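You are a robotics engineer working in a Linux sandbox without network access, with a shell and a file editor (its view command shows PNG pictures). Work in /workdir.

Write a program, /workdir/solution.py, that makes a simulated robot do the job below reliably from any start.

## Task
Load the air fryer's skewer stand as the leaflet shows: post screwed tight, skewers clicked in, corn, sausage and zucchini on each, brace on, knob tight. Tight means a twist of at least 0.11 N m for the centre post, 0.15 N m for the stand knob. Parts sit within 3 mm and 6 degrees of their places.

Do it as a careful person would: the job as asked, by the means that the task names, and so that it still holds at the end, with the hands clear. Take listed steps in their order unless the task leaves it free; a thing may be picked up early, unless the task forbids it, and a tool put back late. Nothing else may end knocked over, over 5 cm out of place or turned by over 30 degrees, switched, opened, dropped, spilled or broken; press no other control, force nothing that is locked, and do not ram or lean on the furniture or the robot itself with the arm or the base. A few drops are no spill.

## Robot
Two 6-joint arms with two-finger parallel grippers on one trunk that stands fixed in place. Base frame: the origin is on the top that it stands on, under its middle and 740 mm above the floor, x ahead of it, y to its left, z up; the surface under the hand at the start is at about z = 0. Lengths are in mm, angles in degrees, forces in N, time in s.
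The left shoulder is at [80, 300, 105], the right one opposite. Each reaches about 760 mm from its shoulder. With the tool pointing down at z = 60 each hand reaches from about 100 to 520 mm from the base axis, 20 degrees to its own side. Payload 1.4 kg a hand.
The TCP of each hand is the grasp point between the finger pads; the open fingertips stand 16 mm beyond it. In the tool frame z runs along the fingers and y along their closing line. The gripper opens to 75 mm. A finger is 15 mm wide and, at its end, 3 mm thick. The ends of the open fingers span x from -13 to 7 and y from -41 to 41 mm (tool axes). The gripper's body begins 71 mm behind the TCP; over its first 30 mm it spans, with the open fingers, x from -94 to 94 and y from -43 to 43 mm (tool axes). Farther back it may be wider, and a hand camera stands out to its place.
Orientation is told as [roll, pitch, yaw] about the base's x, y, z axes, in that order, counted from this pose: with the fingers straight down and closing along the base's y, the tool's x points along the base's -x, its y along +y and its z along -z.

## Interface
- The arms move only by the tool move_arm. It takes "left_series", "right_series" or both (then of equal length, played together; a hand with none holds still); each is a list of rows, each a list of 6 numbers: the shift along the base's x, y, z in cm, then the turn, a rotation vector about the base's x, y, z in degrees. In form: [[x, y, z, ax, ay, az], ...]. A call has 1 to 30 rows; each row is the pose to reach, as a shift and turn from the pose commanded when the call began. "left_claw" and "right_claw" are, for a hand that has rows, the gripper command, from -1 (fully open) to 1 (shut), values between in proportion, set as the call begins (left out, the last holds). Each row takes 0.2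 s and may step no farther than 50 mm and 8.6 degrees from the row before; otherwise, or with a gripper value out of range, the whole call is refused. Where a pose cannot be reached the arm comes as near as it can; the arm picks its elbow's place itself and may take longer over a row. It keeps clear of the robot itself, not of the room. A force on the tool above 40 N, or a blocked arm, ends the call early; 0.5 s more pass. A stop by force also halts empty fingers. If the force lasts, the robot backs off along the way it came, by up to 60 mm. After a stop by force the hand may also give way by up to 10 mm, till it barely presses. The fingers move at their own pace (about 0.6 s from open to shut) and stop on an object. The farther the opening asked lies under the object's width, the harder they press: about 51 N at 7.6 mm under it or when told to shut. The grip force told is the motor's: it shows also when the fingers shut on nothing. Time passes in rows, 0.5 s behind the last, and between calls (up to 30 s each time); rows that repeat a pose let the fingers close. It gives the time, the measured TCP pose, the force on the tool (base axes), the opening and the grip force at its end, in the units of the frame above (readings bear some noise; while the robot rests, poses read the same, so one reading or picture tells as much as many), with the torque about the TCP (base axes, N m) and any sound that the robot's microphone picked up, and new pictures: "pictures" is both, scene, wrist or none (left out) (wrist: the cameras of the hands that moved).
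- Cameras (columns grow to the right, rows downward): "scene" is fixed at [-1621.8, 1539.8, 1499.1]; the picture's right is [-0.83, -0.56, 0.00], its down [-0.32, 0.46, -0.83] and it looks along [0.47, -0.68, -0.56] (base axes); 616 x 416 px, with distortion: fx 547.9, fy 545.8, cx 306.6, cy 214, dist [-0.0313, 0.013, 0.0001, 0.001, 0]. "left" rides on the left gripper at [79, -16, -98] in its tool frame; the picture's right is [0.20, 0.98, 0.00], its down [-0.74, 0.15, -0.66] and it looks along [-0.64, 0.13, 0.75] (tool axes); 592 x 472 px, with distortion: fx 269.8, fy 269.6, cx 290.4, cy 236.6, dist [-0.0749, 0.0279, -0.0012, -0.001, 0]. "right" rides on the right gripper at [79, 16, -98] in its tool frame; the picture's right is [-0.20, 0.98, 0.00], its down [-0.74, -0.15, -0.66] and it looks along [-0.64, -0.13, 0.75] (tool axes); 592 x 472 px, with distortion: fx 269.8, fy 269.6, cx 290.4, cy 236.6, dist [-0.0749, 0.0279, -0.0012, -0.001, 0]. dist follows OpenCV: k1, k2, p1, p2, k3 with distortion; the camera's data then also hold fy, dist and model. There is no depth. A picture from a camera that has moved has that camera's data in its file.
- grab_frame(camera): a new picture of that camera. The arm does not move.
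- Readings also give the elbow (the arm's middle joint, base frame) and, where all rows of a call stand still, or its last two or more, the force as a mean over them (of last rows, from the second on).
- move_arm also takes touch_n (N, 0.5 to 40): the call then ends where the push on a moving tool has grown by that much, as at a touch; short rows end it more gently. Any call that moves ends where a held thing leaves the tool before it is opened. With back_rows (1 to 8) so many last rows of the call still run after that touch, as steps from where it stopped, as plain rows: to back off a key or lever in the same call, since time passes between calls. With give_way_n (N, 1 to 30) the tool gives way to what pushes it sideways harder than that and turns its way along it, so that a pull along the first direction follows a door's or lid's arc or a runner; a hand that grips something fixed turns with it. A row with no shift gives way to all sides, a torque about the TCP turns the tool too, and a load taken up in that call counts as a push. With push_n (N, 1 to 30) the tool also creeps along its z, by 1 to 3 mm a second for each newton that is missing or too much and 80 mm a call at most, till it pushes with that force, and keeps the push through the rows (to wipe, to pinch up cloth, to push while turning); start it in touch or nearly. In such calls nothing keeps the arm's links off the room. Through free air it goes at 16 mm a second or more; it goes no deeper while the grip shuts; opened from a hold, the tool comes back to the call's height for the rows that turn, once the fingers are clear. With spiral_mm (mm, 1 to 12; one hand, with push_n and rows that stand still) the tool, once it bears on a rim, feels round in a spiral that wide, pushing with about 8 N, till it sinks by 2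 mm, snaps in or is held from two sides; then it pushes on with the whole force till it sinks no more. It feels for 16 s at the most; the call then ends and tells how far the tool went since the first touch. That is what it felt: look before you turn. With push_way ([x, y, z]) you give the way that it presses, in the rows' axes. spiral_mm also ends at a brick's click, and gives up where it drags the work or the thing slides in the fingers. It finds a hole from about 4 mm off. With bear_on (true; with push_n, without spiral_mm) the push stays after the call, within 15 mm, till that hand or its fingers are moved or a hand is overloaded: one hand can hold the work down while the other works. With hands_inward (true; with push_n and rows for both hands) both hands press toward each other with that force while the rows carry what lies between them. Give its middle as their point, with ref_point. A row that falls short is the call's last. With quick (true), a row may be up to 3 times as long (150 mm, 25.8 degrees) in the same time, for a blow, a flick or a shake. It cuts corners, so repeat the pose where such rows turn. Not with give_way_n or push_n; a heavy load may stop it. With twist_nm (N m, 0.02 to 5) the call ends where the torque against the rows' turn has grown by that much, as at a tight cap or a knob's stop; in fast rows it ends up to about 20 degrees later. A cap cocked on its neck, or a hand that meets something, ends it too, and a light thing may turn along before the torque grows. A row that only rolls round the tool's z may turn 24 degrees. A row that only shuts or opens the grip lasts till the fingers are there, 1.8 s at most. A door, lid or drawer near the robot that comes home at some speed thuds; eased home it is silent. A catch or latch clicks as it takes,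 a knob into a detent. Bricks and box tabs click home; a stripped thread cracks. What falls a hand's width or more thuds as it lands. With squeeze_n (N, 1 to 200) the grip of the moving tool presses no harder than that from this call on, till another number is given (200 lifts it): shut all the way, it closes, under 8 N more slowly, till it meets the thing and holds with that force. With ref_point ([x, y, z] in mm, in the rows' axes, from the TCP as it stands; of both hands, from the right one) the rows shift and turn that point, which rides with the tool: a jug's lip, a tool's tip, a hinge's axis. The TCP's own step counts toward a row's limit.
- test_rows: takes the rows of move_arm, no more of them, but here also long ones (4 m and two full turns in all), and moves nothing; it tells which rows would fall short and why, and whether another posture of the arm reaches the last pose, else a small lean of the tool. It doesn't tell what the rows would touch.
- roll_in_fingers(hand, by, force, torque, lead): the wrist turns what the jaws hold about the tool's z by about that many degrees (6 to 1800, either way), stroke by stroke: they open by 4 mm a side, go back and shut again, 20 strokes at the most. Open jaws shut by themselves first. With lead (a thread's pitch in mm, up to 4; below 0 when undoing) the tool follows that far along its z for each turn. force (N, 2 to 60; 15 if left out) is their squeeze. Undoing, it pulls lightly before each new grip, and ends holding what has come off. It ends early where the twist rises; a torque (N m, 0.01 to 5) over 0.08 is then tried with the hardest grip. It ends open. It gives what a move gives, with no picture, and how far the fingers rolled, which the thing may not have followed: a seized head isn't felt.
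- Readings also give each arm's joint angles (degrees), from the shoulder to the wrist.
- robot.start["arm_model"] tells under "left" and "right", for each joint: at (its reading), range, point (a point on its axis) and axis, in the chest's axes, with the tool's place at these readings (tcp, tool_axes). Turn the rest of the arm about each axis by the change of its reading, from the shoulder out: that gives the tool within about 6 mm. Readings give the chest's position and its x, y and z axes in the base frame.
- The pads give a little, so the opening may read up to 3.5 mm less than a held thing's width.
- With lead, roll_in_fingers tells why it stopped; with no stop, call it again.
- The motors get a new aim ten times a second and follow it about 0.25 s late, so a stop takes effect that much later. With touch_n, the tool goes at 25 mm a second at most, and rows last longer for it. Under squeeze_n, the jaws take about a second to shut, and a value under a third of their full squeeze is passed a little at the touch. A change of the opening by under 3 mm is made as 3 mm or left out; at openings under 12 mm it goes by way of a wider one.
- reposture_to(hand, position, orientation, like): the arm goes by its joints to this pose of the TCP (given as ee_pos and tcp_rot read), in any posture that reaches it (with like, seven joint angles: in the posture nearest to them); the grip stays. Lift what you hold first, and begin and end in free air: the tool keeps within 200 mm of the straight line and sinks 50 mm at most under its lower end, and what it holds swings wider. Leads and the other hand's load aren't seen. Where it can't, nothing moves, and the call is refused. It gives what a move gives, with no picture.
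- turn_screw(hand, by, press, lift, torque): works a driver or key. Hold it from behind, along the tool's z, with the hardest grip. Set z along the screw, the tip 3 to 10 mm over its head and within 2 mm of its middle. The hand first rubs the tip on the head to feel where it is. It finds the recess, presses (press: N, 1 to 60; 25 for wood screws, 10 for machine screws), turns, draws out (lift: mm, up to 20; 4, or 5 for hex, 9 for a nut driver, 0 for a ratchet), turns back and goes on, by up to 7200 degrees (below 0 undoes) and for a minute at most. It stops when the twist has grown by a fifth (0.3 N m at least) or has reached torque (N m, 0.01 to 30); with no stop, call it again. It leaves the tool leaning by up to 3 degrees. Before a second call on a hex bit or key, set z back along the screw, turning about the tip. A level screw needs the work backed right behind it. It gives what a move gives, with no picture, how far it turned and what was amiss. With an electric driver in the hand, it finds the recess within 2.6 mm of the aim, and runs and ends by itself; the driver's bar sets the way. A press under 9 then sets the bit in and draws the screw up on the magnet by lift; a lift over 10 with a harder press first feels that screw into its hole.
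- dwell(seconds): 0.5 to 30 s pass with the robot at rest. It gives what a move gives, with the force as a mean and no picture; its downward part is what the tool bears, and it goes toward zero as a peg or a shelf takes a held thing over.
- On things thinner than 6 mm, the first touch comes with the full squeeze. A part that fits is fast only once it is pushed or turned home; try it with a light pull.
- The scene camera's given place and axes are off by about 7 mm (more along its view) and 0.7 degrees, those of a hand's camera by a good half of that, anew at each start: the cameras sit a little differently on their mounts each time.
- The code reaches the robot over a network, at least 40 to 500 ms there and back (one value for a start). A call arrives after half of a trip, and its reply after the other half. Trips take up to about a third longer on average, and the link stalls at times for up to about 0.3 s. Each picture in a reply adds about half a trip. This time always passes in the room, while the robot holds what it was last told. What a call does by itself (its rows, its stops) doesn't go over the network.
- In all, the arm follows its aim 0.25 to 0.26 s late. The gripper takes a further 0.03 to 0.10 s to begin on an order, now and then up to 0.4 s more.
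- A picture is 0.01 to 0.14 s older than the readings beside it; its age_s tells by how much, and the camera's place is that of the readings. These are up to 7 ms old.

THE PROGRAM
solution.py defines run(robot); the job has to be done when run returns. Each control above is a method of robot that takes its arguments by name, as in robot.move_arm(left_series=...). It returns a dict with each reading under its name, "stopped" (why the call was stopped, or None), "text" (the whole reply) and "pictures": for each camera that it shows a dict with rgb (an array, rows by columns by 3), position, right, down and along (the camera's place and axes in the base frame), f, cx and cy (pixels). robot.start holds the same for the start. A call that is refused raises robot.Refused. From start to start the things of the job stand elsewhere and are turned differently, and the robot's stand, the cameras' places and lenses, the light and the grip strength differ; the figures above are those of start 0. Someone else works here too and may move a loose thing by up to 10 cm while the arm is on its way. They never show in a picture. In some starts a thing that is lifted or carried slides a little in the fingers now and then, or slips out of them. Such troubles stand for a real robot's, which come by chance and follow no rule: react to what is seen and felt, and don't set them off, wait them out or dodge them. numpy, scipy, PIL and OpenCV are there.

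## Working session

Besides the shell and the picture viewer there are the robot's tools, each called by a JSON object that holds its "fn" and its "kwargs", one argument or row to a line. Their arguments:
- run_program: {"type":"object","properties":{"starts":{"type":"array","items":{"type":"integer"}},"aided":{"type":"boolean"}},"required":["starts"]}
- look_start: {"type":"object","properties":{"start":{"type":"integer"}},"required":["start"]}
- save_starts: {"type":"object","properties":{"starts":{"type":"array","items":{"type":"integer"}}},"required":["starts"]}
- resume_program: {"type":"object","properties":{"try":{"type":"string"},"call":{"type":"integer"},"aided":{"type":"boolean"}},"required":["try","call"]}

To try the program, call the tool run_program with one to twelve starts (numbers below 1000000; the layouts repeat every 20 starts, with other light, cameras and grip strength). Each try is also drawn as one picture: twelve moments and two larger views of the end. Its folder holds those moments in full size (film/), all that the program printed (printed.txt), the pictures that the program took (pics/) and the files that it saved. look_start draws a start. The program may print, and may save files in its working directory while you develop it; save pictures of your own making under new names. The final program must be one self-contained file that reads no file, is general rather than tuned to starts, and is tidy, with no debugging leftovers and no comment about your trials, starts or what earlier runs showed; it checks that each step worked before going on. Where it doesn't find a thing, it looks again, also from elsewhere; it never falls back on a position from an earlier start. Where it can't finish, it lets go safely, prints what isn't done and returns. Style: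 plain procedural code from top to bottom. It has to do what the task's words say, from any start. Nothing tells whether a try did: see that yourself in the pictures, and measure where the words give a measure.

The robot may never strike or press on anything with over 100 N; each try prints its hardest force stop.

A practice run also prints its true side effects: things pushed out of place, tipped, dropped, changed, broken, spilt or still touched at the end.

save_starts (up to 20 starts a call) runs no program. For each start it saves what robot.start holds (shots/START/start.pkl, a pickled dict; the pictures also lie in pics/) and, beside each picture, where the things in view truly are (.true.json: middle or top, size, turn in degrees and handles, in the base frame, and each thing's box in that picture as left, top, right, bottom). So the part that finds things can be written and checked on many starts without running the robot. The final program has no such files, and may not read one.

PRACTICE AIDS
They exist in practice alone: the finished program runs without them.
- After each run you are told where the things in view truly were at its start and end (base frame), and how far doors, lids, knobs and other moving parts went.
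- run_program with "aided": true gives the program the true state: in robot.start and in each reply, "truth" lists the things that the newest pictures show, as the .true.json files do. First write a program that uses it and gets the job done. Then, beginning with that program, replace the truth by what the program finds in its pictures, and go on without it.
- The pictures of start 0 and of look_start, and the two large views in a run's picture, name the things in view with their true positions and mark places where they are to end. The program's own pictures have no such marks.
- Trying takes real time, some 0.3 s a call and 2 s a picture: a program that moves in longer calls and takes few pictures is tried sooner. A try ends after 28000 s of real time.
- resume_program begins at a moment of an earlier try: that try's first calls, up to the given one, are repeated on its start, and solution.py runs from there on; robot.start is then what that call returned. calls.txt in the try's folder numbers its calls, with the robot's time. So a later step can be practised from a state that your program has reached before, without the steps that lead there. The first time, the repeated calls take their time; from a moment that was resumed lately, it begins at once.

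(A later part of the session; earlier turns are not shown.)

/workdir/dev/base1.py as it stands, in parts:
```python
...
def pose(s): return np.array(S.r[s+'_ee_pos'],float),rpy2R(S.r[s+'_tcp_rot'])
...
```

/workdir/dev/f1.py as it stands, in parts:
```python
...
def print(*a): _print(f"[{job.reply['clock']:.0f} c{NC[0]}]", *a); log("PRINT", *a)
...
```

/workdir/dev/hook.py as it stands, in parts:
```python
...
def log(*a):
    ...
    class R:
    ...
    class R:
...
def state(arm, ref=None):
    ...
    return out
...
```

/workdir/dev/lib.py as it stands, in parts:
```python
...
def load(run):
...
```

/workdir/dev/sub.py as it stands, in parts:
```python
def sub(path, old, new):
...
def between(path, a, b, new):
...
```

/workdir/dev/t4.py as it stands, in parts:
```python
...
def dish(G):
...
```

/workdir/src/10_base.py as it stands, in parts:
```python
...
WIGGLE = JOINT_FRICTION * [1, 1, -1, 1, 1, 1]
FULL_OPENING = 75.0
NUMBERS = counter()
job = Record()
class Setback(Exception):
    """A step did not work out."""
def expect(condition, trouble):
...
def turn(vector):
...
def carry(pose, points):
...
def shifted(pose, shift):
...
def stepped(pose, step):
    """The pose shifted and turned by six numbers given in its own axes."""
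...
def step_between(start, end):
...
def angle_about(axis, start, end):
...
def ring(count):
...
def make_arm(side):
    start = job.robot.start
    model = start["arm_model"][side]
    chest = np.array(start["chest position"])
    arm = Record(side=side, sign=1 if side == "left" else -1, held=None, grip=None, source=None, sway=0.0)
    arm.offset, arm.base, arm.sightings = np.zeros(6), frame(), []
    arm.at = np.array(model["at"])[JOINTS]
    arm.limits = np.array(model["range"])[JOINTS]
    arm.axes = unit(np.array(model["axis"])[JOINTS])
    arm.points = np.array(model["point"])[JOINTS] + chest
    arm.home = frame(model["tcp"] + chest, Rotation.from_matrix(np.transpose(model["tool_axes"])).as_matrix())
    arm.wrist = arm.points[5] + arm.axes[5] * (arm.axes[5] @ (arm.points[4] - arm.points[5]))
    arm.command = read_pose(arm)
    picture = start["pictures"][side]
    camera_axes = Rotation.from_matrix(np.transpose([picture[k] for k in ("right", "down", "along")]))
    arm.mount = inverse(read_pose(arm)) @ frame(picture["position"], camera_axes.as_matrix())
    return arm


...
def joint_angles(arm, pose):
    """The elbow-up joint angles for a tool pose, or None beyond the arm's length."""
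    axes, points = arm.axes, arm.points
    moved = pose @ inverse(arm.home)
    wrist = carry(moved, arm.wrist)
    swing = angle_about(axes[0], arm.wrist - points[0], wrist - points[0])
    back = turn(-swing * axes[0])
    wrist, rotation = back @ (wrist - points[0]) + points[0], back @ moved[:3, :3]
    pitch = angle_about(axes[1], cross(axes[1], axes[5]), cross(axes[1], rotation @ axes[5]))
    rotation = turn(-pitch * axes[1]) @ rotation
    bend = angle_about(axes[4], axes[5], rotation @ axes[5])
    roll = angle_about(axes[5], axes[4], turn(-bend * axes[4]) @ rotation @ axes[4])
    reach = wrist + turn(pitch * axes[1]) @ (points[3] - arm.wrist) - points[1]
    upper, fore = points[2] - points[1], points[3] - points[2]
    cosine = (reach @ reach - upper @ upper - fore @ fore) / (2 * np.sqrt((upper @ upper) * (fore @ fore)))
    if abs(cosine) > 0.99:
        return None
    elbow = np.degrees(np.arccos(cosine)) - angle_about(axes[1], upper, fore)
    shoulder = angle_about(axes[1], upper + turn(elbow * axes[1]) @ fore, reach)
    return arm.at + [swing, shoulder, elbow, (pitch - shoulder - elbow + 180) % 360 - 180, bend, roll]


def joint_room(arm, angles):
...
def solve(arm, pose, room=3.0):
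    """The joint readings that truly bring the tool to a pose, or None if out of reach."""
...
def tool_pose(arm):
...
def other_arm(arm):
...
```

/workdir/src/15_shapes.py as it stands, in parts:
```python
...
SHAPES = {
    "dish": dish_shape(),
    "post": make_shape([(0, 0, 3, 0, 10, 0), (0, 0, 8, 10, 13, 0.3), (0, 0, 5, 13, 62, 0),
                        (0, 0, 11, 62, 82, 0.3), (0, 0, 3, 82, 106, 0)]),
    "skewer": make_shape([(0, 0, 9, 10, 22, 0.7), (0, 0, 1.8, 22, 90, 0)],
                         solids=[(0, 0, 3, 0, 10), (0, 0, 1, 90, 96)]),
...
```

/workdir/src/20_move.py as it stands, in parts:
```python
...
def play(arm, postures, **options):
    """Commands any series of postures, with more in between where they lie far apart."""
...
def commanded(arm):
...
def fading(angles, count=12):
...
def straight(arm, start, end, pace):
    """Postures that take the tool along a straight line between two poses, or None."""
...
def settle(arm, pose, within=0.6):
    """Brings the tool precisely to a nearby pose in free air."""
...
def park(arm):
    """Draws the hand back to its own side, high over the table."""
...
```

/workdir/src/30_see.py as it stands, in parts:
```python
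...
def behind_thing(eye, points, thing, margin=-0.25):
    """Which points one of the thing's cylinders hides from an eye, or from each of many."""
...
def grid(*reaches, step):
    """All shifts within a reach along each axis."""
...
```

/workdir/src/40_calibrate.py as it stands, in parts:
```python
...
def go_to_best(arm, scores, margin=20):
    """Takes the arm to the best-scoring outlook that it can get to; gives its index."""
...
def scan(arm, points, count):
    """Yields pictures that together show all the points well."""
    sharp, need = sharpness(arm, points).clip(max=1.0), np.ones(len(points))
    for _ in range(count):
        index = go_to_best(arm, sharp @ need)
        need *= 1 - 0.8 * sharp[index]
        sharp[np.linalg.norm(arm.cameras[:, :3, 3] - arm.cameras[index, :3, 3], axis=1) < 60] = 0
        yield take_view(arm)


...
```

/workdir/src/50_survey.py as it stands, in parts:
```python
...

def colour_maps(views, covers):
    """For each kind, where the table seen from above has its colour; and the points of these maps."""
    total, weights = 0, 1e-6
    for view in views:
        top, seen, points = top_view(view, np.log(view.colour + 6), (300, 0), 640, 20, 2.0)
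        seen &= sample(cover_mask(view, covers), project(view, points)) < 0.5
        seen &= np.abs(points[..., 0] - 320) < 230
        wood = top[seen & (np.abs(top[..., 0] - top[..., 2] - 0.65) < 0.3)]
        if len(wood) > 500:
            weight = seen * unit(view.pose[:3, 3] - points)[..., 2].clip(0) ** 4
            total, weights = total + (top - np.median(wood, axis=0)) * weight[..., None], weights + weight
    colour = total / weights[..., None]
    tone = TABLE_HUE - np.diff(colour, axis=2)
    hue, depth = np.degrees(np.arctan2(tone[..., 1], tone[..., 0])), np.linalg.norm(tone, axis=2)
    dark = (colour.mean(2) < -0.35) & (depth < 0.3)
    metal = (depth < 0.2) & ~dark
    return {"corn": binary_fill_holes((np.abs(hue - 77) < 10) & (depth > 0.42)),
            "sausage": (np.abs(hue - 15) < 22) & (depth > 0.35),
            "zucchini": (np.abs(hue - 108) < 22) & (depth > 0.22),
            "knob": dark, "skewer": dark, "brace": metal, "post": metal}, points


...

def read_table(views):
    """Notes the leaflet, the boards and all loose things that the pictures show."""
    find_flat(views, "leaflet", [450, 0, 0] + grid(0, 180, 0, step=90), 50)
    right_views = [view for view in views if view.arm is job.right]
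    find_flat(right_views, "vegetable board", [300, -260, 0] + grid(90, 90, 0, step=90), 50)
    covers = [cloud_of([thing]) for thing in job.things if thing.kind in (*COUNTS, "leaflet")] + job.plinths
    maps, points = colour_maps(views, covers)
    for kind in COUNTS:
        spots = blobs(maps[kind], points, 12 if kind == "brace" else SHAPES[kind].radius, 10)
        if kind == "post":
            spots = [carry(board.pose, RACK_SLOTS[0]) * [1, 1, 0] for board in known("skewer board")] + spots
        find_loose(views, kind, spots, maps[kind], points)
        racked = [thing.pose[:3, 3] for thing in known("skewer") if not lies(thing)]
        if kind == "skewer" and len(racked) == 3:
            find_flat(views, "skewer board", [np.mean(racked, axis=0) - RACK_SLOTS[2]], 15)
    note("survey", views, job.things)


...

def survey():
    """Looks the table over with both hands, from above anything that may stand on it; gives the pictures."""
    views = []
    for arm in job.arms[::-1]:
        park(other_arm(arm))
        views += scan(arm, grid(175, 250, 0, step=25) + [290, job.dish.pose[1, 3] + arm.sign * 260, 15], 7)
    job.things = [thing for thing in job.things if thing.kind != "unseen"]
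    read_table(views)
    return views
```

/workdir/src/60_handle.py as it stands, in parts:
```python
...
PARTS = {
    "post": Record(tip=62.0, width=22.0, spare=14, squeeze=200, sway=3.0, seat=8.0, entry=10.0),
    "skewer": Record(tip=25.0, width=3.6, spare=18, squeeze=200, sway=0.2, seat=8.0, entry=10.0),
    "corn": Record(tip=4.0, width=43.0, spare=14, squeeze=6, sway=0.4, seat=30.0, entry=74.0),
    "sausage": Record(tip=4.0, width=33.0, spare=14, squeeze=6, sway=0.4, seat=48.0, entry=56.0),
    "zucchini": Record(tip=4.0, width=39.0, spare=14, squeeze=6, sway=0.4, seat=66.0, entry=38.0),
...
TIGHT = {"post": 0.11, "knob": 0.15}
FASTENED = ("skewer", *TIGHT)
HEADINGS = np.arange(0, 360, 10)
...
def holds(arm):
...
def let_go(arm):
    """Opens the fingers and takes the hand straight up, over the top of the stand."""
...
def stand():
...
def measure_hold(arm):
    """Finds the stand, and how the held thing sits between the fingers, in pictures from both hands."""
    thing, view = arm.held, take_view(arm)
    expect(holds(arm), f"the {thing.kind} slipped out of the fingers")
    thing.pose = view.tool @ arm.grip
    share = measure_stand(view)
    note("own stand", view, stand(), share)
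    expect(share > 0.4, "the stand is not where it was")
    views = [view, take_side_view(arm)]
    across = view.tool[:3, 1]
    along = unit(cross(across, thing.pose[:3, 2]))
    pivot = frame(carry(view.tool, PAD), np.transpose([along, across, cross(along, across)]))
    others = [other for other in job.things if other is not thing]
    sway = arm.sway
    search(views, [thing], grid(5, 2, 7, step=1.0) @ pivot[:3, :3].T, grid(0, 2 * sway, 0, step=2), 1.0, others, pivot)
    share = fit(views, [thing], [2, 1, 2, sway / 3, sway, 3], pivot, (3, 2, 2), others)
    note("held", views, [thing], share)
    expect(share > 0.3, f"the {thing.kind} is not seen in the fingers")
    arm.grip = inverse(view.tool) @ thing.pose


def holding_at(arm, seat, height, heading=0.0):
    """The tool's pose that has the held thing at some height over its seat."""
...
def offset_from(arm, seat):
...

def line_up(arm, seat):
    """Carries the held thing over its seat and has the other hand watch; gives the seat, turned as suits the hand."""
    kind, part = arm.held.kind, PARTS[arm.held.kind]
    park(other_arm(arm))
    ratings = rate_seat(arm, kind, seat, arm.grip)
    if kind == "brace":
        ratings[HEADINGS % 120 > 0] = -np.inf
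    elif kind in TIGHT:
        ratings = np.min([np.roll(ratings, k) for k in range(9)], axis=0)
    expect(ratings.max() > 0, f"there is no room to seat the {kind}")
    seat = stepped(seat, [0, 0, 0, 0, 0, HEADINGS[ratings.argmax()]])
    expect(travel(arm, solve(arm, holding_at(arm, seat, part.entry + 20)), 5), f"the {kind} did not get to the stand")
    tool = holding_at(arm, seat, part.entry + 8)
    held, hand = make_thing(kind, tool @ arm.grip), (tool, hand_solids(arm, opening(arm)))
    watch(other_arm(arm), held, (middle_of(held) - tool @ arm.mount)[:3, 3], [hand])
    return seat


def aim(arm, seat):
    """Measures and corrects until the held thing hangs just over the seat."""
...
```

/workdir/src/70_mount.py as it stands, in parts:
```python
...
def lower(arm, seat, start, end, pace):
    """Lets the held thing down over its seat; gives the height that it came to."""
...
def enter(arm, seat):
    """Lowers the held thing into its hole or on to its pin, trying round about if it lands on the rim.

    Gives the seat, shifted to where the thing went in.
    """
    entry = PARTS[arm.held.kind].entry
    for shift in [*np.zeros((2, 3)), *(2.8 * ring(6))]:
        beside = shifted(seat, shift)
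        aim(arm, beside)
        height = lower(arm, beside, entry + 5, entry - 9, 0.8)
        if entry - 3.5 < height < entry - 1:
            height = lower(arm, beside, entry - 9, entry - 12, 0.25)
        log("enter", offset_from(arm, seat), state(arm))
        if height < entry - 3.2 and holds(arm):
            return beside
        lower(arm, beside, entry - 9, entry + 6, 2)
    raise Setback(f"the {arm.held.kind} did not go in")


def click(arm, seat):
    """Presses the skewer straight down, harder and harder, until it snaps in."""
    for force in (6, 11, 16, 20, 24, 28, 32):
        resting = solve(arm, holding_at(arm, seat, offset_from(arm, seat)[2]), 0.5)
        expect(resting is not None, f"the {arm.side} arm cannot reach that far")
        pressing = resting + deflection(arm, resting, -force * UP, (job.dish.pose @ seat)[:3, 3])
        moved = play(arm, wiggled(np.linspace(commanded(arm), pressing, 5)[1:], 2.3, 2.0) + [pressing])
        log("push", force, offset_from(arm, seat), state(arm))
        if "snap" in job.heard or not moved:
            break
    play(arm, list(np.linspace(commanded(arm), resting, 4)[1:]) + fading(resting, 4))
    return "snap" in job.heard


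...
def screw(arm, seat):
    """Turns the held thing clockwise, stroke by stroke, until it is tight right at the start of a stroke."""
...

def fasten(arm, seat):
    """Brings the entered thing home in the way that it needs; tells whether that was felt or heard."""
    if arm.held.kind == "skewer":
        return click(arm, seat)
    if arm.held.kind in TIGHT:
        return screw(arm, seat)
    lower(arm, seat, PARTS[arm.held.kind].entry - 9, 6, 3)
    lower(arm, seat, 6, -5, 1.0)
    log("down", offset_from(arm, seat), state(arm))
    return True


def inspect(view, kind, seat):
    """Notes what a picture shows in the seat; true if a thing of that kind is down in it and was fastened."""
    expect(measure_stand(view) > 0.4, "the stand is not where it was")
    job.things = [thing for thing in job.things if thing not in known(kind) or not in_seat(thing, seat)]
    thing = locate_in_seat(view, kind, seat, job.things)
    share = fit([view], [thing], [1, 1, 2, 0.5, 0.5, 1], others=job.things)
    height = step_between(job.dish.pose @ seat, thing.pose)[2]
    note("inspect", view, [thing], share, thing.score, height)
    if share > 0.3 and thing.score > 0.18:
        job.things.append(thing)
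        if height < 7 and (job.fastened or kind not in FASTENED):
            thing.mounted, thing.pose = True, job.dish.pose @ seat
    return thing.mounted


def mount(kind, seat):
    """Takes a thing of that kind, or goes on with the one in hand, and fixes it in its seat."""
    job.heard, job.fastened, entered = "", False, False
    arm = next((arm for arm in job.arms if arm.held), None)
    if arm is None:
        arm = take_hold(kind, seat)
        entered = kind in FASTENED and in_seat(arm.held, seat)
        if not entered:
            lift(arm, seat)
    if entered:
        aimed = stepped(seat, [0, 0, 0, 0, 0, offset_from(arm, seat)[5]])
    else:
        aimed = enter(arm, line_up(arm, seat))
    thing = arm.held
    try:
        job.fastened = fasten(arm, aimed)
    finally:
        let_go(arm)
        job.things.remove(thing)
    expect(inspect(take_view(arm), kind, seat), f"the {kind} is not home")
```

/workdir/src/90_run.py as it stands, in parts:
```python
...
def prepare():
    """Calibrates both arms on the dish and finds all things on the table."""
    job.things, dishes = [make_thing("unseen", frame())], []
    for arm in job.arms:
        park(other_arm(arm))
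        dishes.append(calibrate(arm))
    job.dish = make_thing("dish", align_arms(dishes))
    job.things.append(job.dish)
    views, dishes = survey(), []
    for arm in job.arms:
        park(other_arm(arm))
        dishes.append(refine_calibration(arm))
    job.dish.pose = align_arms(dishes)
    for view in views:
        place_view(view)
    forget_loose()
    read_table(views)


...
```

```bash
cd /workdir; dev/L 024_start103 236 285 140; cd runs; python3 - <<'E'
import cv2,numpy as np,glob
def g(d,c): 
    f=sorted(glob.glob(f'{d}/s*_held.jpg'));f=[x for x in f if int(x.split('/s')[-1][:4])<=c][-2:]
    return np.vstack([cv2.resize(cv2.imread(x),(400,400),interpolation=cv2.INTER_AREA) for x in f])
cv2.imwrite('/tmp/m.png',np.hstack([g('024_start103',250),g('024_start103',264),g('024_start105',306)]))
E
```

```text
[584 c237] held skewer 0.62 [342.61 21.39 44.61] lean 0.9 h -81.0 | true [342. 22. 93.] z 44.0 tilt 1 yaw -171.0
[584 c237] offset [-4.51 -0.14 36.53 0.65 -0.6 1.38] change [ 0.56 -3.4 21.82 0.2 0.89 1.36]
[595 c242] held skewer 0.66 [341.66 17.34 21.08] lean 0.2 h -82.4 | true [341. 16. 68.] z 20.0 tilt 0 yaw -172.0
[595 c242] offset [ 0.13 -2.63 12.32 -0.35 0.05 -0.32] change [-2.15 1.66 -2.37 -0.24 -0.3 -0.28]
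[603 c246] held skewer 0.57 [344.64 17.76 25. ] lean 0.1 h -82.3 | true [343. 16. 71.] z 23.0 tilt 1 yaw -172.0
[603 c246] offset [ 0.59 -0.04 16.43 0.02 0.1 -0.48] change [ 0.61 0.53 1.34 0.01 -0.04 -0.49]
[619 c250] enter [ 2.3 2.05 10.73 0.98 -0.66 0.18] F [-1.5, 1.9, 1.2] w 2.6 g 58.8
[622 c253] held skewer 0.63 [343.93 17.46 22.82] lean 0.4 h -81.5 | true [343. 16. 70.] z 22.0 tilt 1 yaw -171.0
[622 c253] offset [ 0.53 -0.45 14.29 0.33 0.07 0.53] change [-0.27 0.87 -0.67 0.35 0.21 0.47]
[637 c257] enter [ 1.85 2.21 9.37 0.74 -0.83 0.33] F [-2.5, 1.9, 2.9] w 2.6 g 58.9
[640 c260] held skewer 0.67 [345.19 16.72 23.11] lean 0.5 h -81.8 | true [344. 15. 71.] z 22.0 tilt 1 yaw -171.0
[640 c260] offset [ 1.06 -2.49 14.42 0.41 0.06 0.4 ] change [-1.51 2.61 -0.32 0.37 0.27 0.35]
[655 c264] enter [ 0.41 3.53 9.35 0.62 -0.45 0.15] F [0.7, -1.3, 3.5] w 2.6 g 58.9
[658 c267] held skewer 0.66 [347.47 16.64 24.03] lean 0.4 h -81.9 | true [347. 16. 72.] z 24.0 tilt 1 yaw -170.0
[658 c267] offset [ 3.83 1.57 15.67 0.22 -0.23 0.39] change [3.5 1.93 0.04 0.04 0.32 0.39]
[669 c272] held skewer 0.73 [346.23 20.42 24.02] lean 0.3 h -82.3 | true [345. 19. 71.] z 23.0 tilt 1 yaw -171.0
[669 c272] offset [ 0.32 -0.26 15.28 0.02 -0.16 -0.25] change [-0.02 0.33 0.28 -0.16 0.12 -0.22]
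[685 c276] enter [-0.97 2.41 9.32 0.51 -0.53 0.23] F [0.6, -1.0, 2.7] w 2.6 g 58.9
[687 c279] held skewer 0.67 [346.59 21.2 23.87] lean 0.2 h -81.6 | true [345. 20. 72.] z 24.0 tilt 1 yaw -170.0
[687 c279] offset [ 0.06 2.97 15.61 0.1 0.2 0.53] change [ 2.44 -1.69 0.19 0.31 -0.05 0.48]
[696 c281] enter [-1. -0.03 4.44 0.35 -0.27 0.08] F [-0.6, 0.4, 0.5] w 2.6 g 59.3
[697 c282] push 6 [ 1.61 -0.18 0.31 0.04 -0.15 -0.13] F [-3.1, 2.7, 1.1] w 2.6 g 58.6
[699 c283] push 11 [ 1.91 -0.87 -1. 0.35 -0.41 -0.24] F [-2.1, 1.2, 8.6] w 2.6 g 58.9
[701 c284] !! move_arm None {'heard': 'snap'} []
[701 c284] push 16 [ 2.89 -0.77 -2.79 0.21 -0.41 -0.26] F [1.9, -1.3, 13.9] w 2.6 g 59.0
```

View /tmp/m.png

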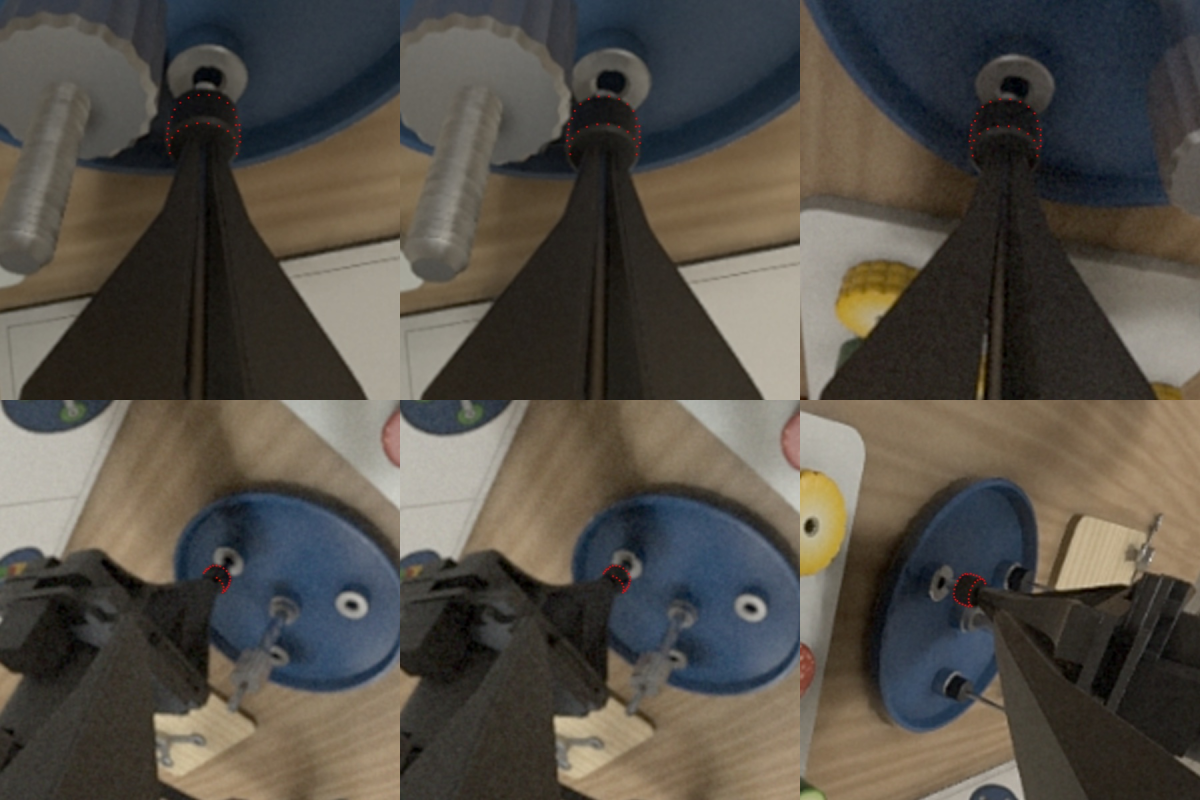

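```bash
cd /workdir; grep peck runs/022_start106/log.txt | python3 -c "
import sys,re,numpy as np,collections
S=collections.defaultdict(list);E=dict(post=10,skewer=10,corn=74)
for l in sys.stdin:
    p=l.split();v=np.array([float(x) for x in re.findall(r'-?\d+\.?\d*',l[l.index(p[3])+len(p[3]):l.index('dq')])])
    S[p[3],v[7]>E[p[3]]-1].append(np.r_[v[5:7]-v[2:4],v[4]-E[p[3]]])
for k,v in S.items(): print(k,len(v),np.mean(v,0).round(1),np.std(v,0).round(1))
"; sed -n 1,25p dev/t9.py | cut -c1-200
```

```text
('skewer', np.True_) 12 [0.8 1.  3.9] [0.7 0.8 0.3]
('skewer', np.False_) 13 [0.8 1.1 4.1] [1.2 1.  0.4]
('corn', np.False_) 22 [ 0.  -0.1  4. ] [0.9 1.2 0.4]
('corn', np.True_) 3 [-0.  -1.4  3.9] [0.4 0.2 0.4]
('post', np.True_) 15 [ 0.1 -2.   4. ] [0.7 1.  0.7]
('post', np.False_) 10 [ 0.1 -1.5  3.8] [1.6 1.2 0.8]
from vis0 import *
import glob
from scipy.optimize import least_squares
for f in sorted(glob.glob('../runs/004*/fr.pkl'))[:2]:
    O=pickle.load(open(f,'rb'))[3:]
    A=Arm(pickle.load(open('../shots/%s/start.pkl'%f.split('start')[1].split('/')[0],'rb')),'left')
    Js=[A.fk(o[2],True)[2] for o in O];E=np.array([np.radians(o[1]-o[2]) for o in O]);W=np.array([np.r_[o[4],o[5]] for o in O])
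    M=np.linalg.lstsq(np.c_[E,np.ones(len(E))],W,rcond=None)[0];print('res',(W-np.c_[E,np.ones(len(E))]@M).std(0))
    J=Js[100].copy();J[:3]*=180/np.pi/1000
    print(M[:6].T);print(J.T@M[:6].T); print(np.linalg.pinv(J[:3].T)*[80,80,80,10,10,10]);print(-np.linalg.inv(J.T)*[80,80,80,10,10,10])
d=pickle.load(open('../shots/8/start.pkl','rb'));P=d['pictures']['left']
Rt=rpy2R(d['left_tcp_rot']);p,R=campose(P);Rc=Rt.T@R;pc=Rt.T@(p-d['left_ee_pos'])+[-3,1.6,1.5]
for nm,sg,a,b in [('A tip',-1,(210,184),(269,194)),('A knee',-1,(178,217),(242,236)),('A k2',-1,(75,295),(171,311)),('A base',-1,(50,324),(162,337)),('B tip',1,(366,211),(313,202)),('B knee',1,(392,25
    s=least_squares(lambda X:np.r_[proj(P,(X+[0,sg*37.5,0]-pc)@Rc)-a,proj(P,(X+[0,sg*9.45,0]-pc)@Rc)-b],[0,0,0.]);print(nm,s.x,s.fun)
def onplane(uv,ax,v):
    r=Rc@ray(P,[uv])[0];return pc+r*(v-pc[ax])/r[ax]
for uv in [(213,185),(213,197),(208,230),(196,283),(176,384),(130,336)]: print('Ain',onplane(uv,1,-37.5))
for uv in [(364,211),(357,221),(353,260),(345,363),(400,300),(432,368)]: print('Bin',onplane(uv,1,37.5))
for uv in [(143,381),(290,392),(436,420),(440,443),(128,465)]: print('body',onplane(uv,2,-72))
```

```bash
cd /workdir; cat > /tmp/a.py <<'E'
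exec(open('/workdir/dev/lib.py').read())
D=pickle.load(open('/workdir/runs/024_start102/views.pkl','rb'));job.robot=Record(start=D['start']);job.reply=D['start']
a=make_arm('left');print(a.limits,a.at);p=a.points
print(a.at[2]-angle_about(a.axes[1],p[2]-p[1],p[3]-p[2]),np.linalg.norm(p[2]-p[1]),np.linalg.norm(p[3]-p[2]))
E
python3 /tmp/a.py; grep -n "solve(\|joint_angles(" src/*.py | cut -c1-140
```

```text
[[-148.  173.]
 [ -88.  118.]
 [   2.  175.]
 [ -88.   88.]
 [   2.  178.]
 [-118.  118.]] [ 0.44 25.3  76.11 80.28 89.65  0.68]
13.767256734162167 264.01168534744824 252.22244150749157
src/10_base.py:144:def joint_angles(arm, pose):
src/10_base.py:170:def solve(arm, pose, room=3.0):
src/10_base.py:172:    angles = joint_angles(arm, inverse(arm.base) @ pose)
src/10_base.py:184:    return joint_angles(arm, read_pose(arm))
src/20_move.py:48:    return joint_angles(arm, arm.command)
src/20_move.py:88:    postures = [solve(arm, stepped(start, step * k / count), 0.5) for k in range(1, count + 1)]
src/20_move.py:94:    goal = solve(arm, pose, 0.5)
src/20_move.py:133:        higher = solve(arm, frame(pose[:3, 3], turn(-tilt * level) @ pose[:3, :3]))
src/30_see.py:239:            change = np.linalg.solve(slopes.T @ (slopes * weights[:, None]) + np.diag(prior),
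src/40_calibrate.py:140:            goal = solve(arm, frame(middle + height * UP - axes[:, 2] * [70, 70, 0] + axes[:, 0] * [15, 15, 0], axes
src/60_handle.py:38:        angles = solve(arm, pose)
src/60_handle.py:101:            if travel(arm, solve(arm, shifted(goal, LOOK_HEIGHT * UP)), 4, [solve(arm, shifted(goal, inward), 0.5)]):
src/60_handle.py:167:    if any(travel(arm, solve(arm, pose), 2) for pose in (shifted(arm.source, 35 * UP), above)):
src/60_handle.py:282:    expect(travel(arm, solve(arm, holding_at(arm, seat, part.entry + 20)), 5), f"the {kind} did not get to the stand")
src/70_mount.py:33:        resting = solve(arm, holding_at(arm, seat, offset_from(arm, seat)[2]), 0.5)
src/70_mount.py:52:    postures = [solve(arm, holding_at(arm, seat, height, heading), 0.5) for heading in headings]
```

```bash
cd /workdir; python3 - <<'E'
exec(open('dev/sub.py').read())
sub('src/10_base.py','''    arm.home =''','''    arm.limits[2, 0] = arm.at[2] - angle_about(arm.axes[1], *np.diff(arm.points[1:4], axis=0)) + LEAST_BEND
    arm.home =''')
sub('src/10_base.py','FULL_OPENING = 75.0','LEAST_BEND = 6.0\nFULL_OPENING = 75.0')
sub('src/10_base.py','"""The elbow-up joint angles for a tool pose, or None beyond the arm\'s length."""','"""The elbow-up joint angles for a tool pose; beyond the arm\'s length, the elbow is straight."""')
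sub('src/10_base.py','''    if abs(cosine) > 0.99:
        return None
    elbow = np.degrees(np.arccos(cosine))''','''    elbow = np.degrees(np.arccos(np.clip(cosine, -1, 1)))''')
sub('src/10_base.py','''    reach = wrist + turn(pitch''','''    span = wrist + turn(pitch''')
sub('src/10_base.py','(reach @ reach - upper','(span @ span - upper')
sub('src/10_base.py','@ fore, reach)','@ fore, span)')
sub('src/10_base.py','''    angles = joint_angles(arm, inverse(arm.base) @ pose)
    if angles is None or joint_room(arm, angles - arm.offset) < room:
        return None
    return angles - arm.offset
''','''    angles = joint_angles(arm, inverse(arm.base) @ pose)
    if min(joint_room(arm, angles - arm.offset), angles[2] - arm.limits[2, 0]) < room:
        return None
    return angles - arm.offset


def posture_for(arm, pose):
    angles = solve(arm, pose, 0.5)
    expect(angles is not None, f"the {arm.side} arm cannot reach that far")
    return angles
''')
sub('src/20_move.py','goal = solve(arm, pose, 0.5)','goal = posture_for(arm, pose)')
sub('src/70_mount.py','''        resting = solve(arm, holding_at(arm, seat, offset_from(arm, seat)[2]), 0.5)
        expect(resting is not None, f"the {arm.side} arm cannot reach that far")
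''','''        resting = posture_for(arm, holding_at(arm, seat, offset_from(arm, seat)[2]))
''')
sub('src/70_mount.py','''    postures = [solve(arm, holding_at(arm, seat, height, heading), 0.5) for heading in headings]
    expect(all(angles is not None for angles in postures), f"the {arm.side} arm cannot turn that far")
    return postures
''','''    return [posture_for(arm, holding_at(arm, seat, height, heading)) for heading in headings]
''')
between('src/70_mount.py','    entry = PARTS[arm.held.kind].entry\n    for shift','def click','''    entry, drift = PARTS[arm.held.kind].entry, np.zeros(3)
    for attempt in range(8):
        beside = shifted(seat, -drift if attempt < 2 else 2.8 * ring(6)[attempt - 2])
        aim(arm, beside)
        settle(arm, holding_at(arm, beside, entry + 2))
        height = lower(arm, beside, entry + 2, entry - 9, 0.7)
        if entry - 3.5 < height < entry - 1:
            height = lower(arm, beside, entry - 9, entry - 12, 0.25)
        log("enter", offset_from(arm, seat), state(arm))
        if height < entry - 3.2 and holds(arm):
            return beside
        drift = ((tool_pose(arm) - holding_at(arm, beside, 0))[:3, 3] * [0.7, 0.7, 0]).clip(-2, 2)
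        lower(arm, beside, entry - 9, entry + 6, 2)
    raise Setback(f"the {arm.held.kind} did not go in")


''')
sub('src/70_mount.py','''    play(arm, list(np.linspace(commanded(arm), resting, 4)[1:]) + fading(resting, 4))
    return "snap" in job.heard
''','''    play(arm, list(np.linspace(commanded(arm), resting, 4)[1:]) + fading(resting, 4))
    expect("snap" in job.heard, "the skewer did not click in")
''')
between('src/70_mount.py','def fasten','def inspect','''def fasten(arm, seat):
    """Brings the entered thing home in the way that it needs, and lets go of it."""
    thing = arm.held
    if thing.kind == "skewer":
        click(arm, seat)
    elif thing.kind not in TIGHT:
        lower(arm, seat, PARTS[thing.kind].entry - 9, 6, 3)
        lower(arm, seat, 6, -5, 1.0)
        log("down", offset_from(arm, seat), state(arm))
    try:
        job.fastened = thing.kind not in TIGHT or screw(arm, seat)
    finally:
        let_go(arm)
        job.things.remove(thing)


''')
sub('src/70_mount.py','if share > 0.3 and thing.score > 0.18:','if share + thing.score > 0.6:')
between('src/70_mount.py','    if entered:\n        aimed','    expect(inspect','''    if entered:
        fasten(arm, stepped(seat, [0, 0, 0, 0, 0, offset_from(arm, seat)[5]]))
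    else:
        fasten(arm, enter(arm, line_up(arm, seat)))
''')
sub('src/60_handle.py','''def line_up(arm, seat):''','''def in_sight(arm, seat, heading):
    """The share of the held thing's foot that the stand leaves in its own camera's view, just over the seat."""
    tool, cloud = holding_at(arm, seat, PARTS[arm.held.kind].entry + 5, heading), SHAPES[arm.held.kind].cloud
    eye, points = (tool @ arm.mount)[:3, 3], carry(tool @ arm.grip, cloud[cloud[:, 2] < 23])
    return 1 - np.any([behind_thing(eye, points, other, 3) for other in stand()], axis=0).mean()


def line_up(arm, seat):''')
sub('src/60_handle.py','''    expect(ratings.max() > 0, f"there is no room''','''    ratings *= [0.1 + in_sight(arm, seat, heading) for heading in HEADINGS]
    expect(ratings.max() > 0, f"there is no room''')
sub('src/60_handle.py','''    arm.grip = inverse(view.tool) @ thing.pose
''','''    log("slid", thing.kind, step_between(arm.grip, inverse(view.tool) @ thing.pose))
    arm.grip = inverse(view.tool) @ thing.pose
''')
E
grep -n "job.things.remove\|not in stand()\|not in known\|not in without" src/*.py | cut -c1-150; python3 -c "
from types import SimpleNamespace as R
import numpy as np
print(R(number=1,p=np.eye(2))==R(number=2,p=np.eye(2)))"
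```

```text
src/20_move.py:109:    things = [thing for thing in job.things if thing not in without and thing is not arm.held]
src/60_handle.py:185:    others = [thing for thing in job.things if thing not in stand()]
src/70_mount.py:109:        job.things.remove(thing)
src/70_mount.py:115:    job.things = [thing for thing in job.things if thing not in known(kind) or not in_seat(thing, seat)]
False
```

```bash
cd /workdir; python3 - <<'E'
exec(open('dev/sub.py').read())
sub('src/70_mount.py','if height < 7 and (job.fastened or kind not in FASTENED):','if job.fastened if kind in FASTENED else height < 7:')
sub('src/50_survey.py','def colour_maps(views, covers):','def colour_maps(views, covers, extra):')
sub('src/50_survey.py','- 320) < 230','- 320) < 230 + extra')
sub('src/50_survey.py','def read_table(views):','def read_table(views, extra=0):')
sub('src/50_survey.py','colour_maps(views, covers)\n','colour_maps(views, covers, extra)\n')
between('src/50_survey.py','def survey():',None,'''def survey(extra=0):
    """Looks the table over with both hands, some extra way beyond the boards; gives the pictures."""
    views = []
    for arm in job.arms[::-1]:
        park(other_arm(arm))
        middle = np.array([290, job.dish.pose[1, 3] + arm.sign * 260, 15])
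        views += scan(arm, middle + grid(175 + extra, 250 + extra, 0, step=25), 7 + extra // 25)
    job.things = [thing for thing in job.things if thing.kind != "unseen"]
    read_table(views, extra)
    return views
''')
sub('src/40_calibrate.py','index = go_to_best(arm, sharp @ need)','index = go_to_best(arm, sharp @ need * job.random.uniform(0.85, 1, len(sharp)))')
sub('src/90_run.py','    survey()\n    return filled','    survey(min(25 * (attempt - 1), 75))\n    return filled')
E
./build.sh f1; python3 dev/names.py
```

```text
1852 solution.py
unused ['jtorque', 'restore', 'truth_things']
```

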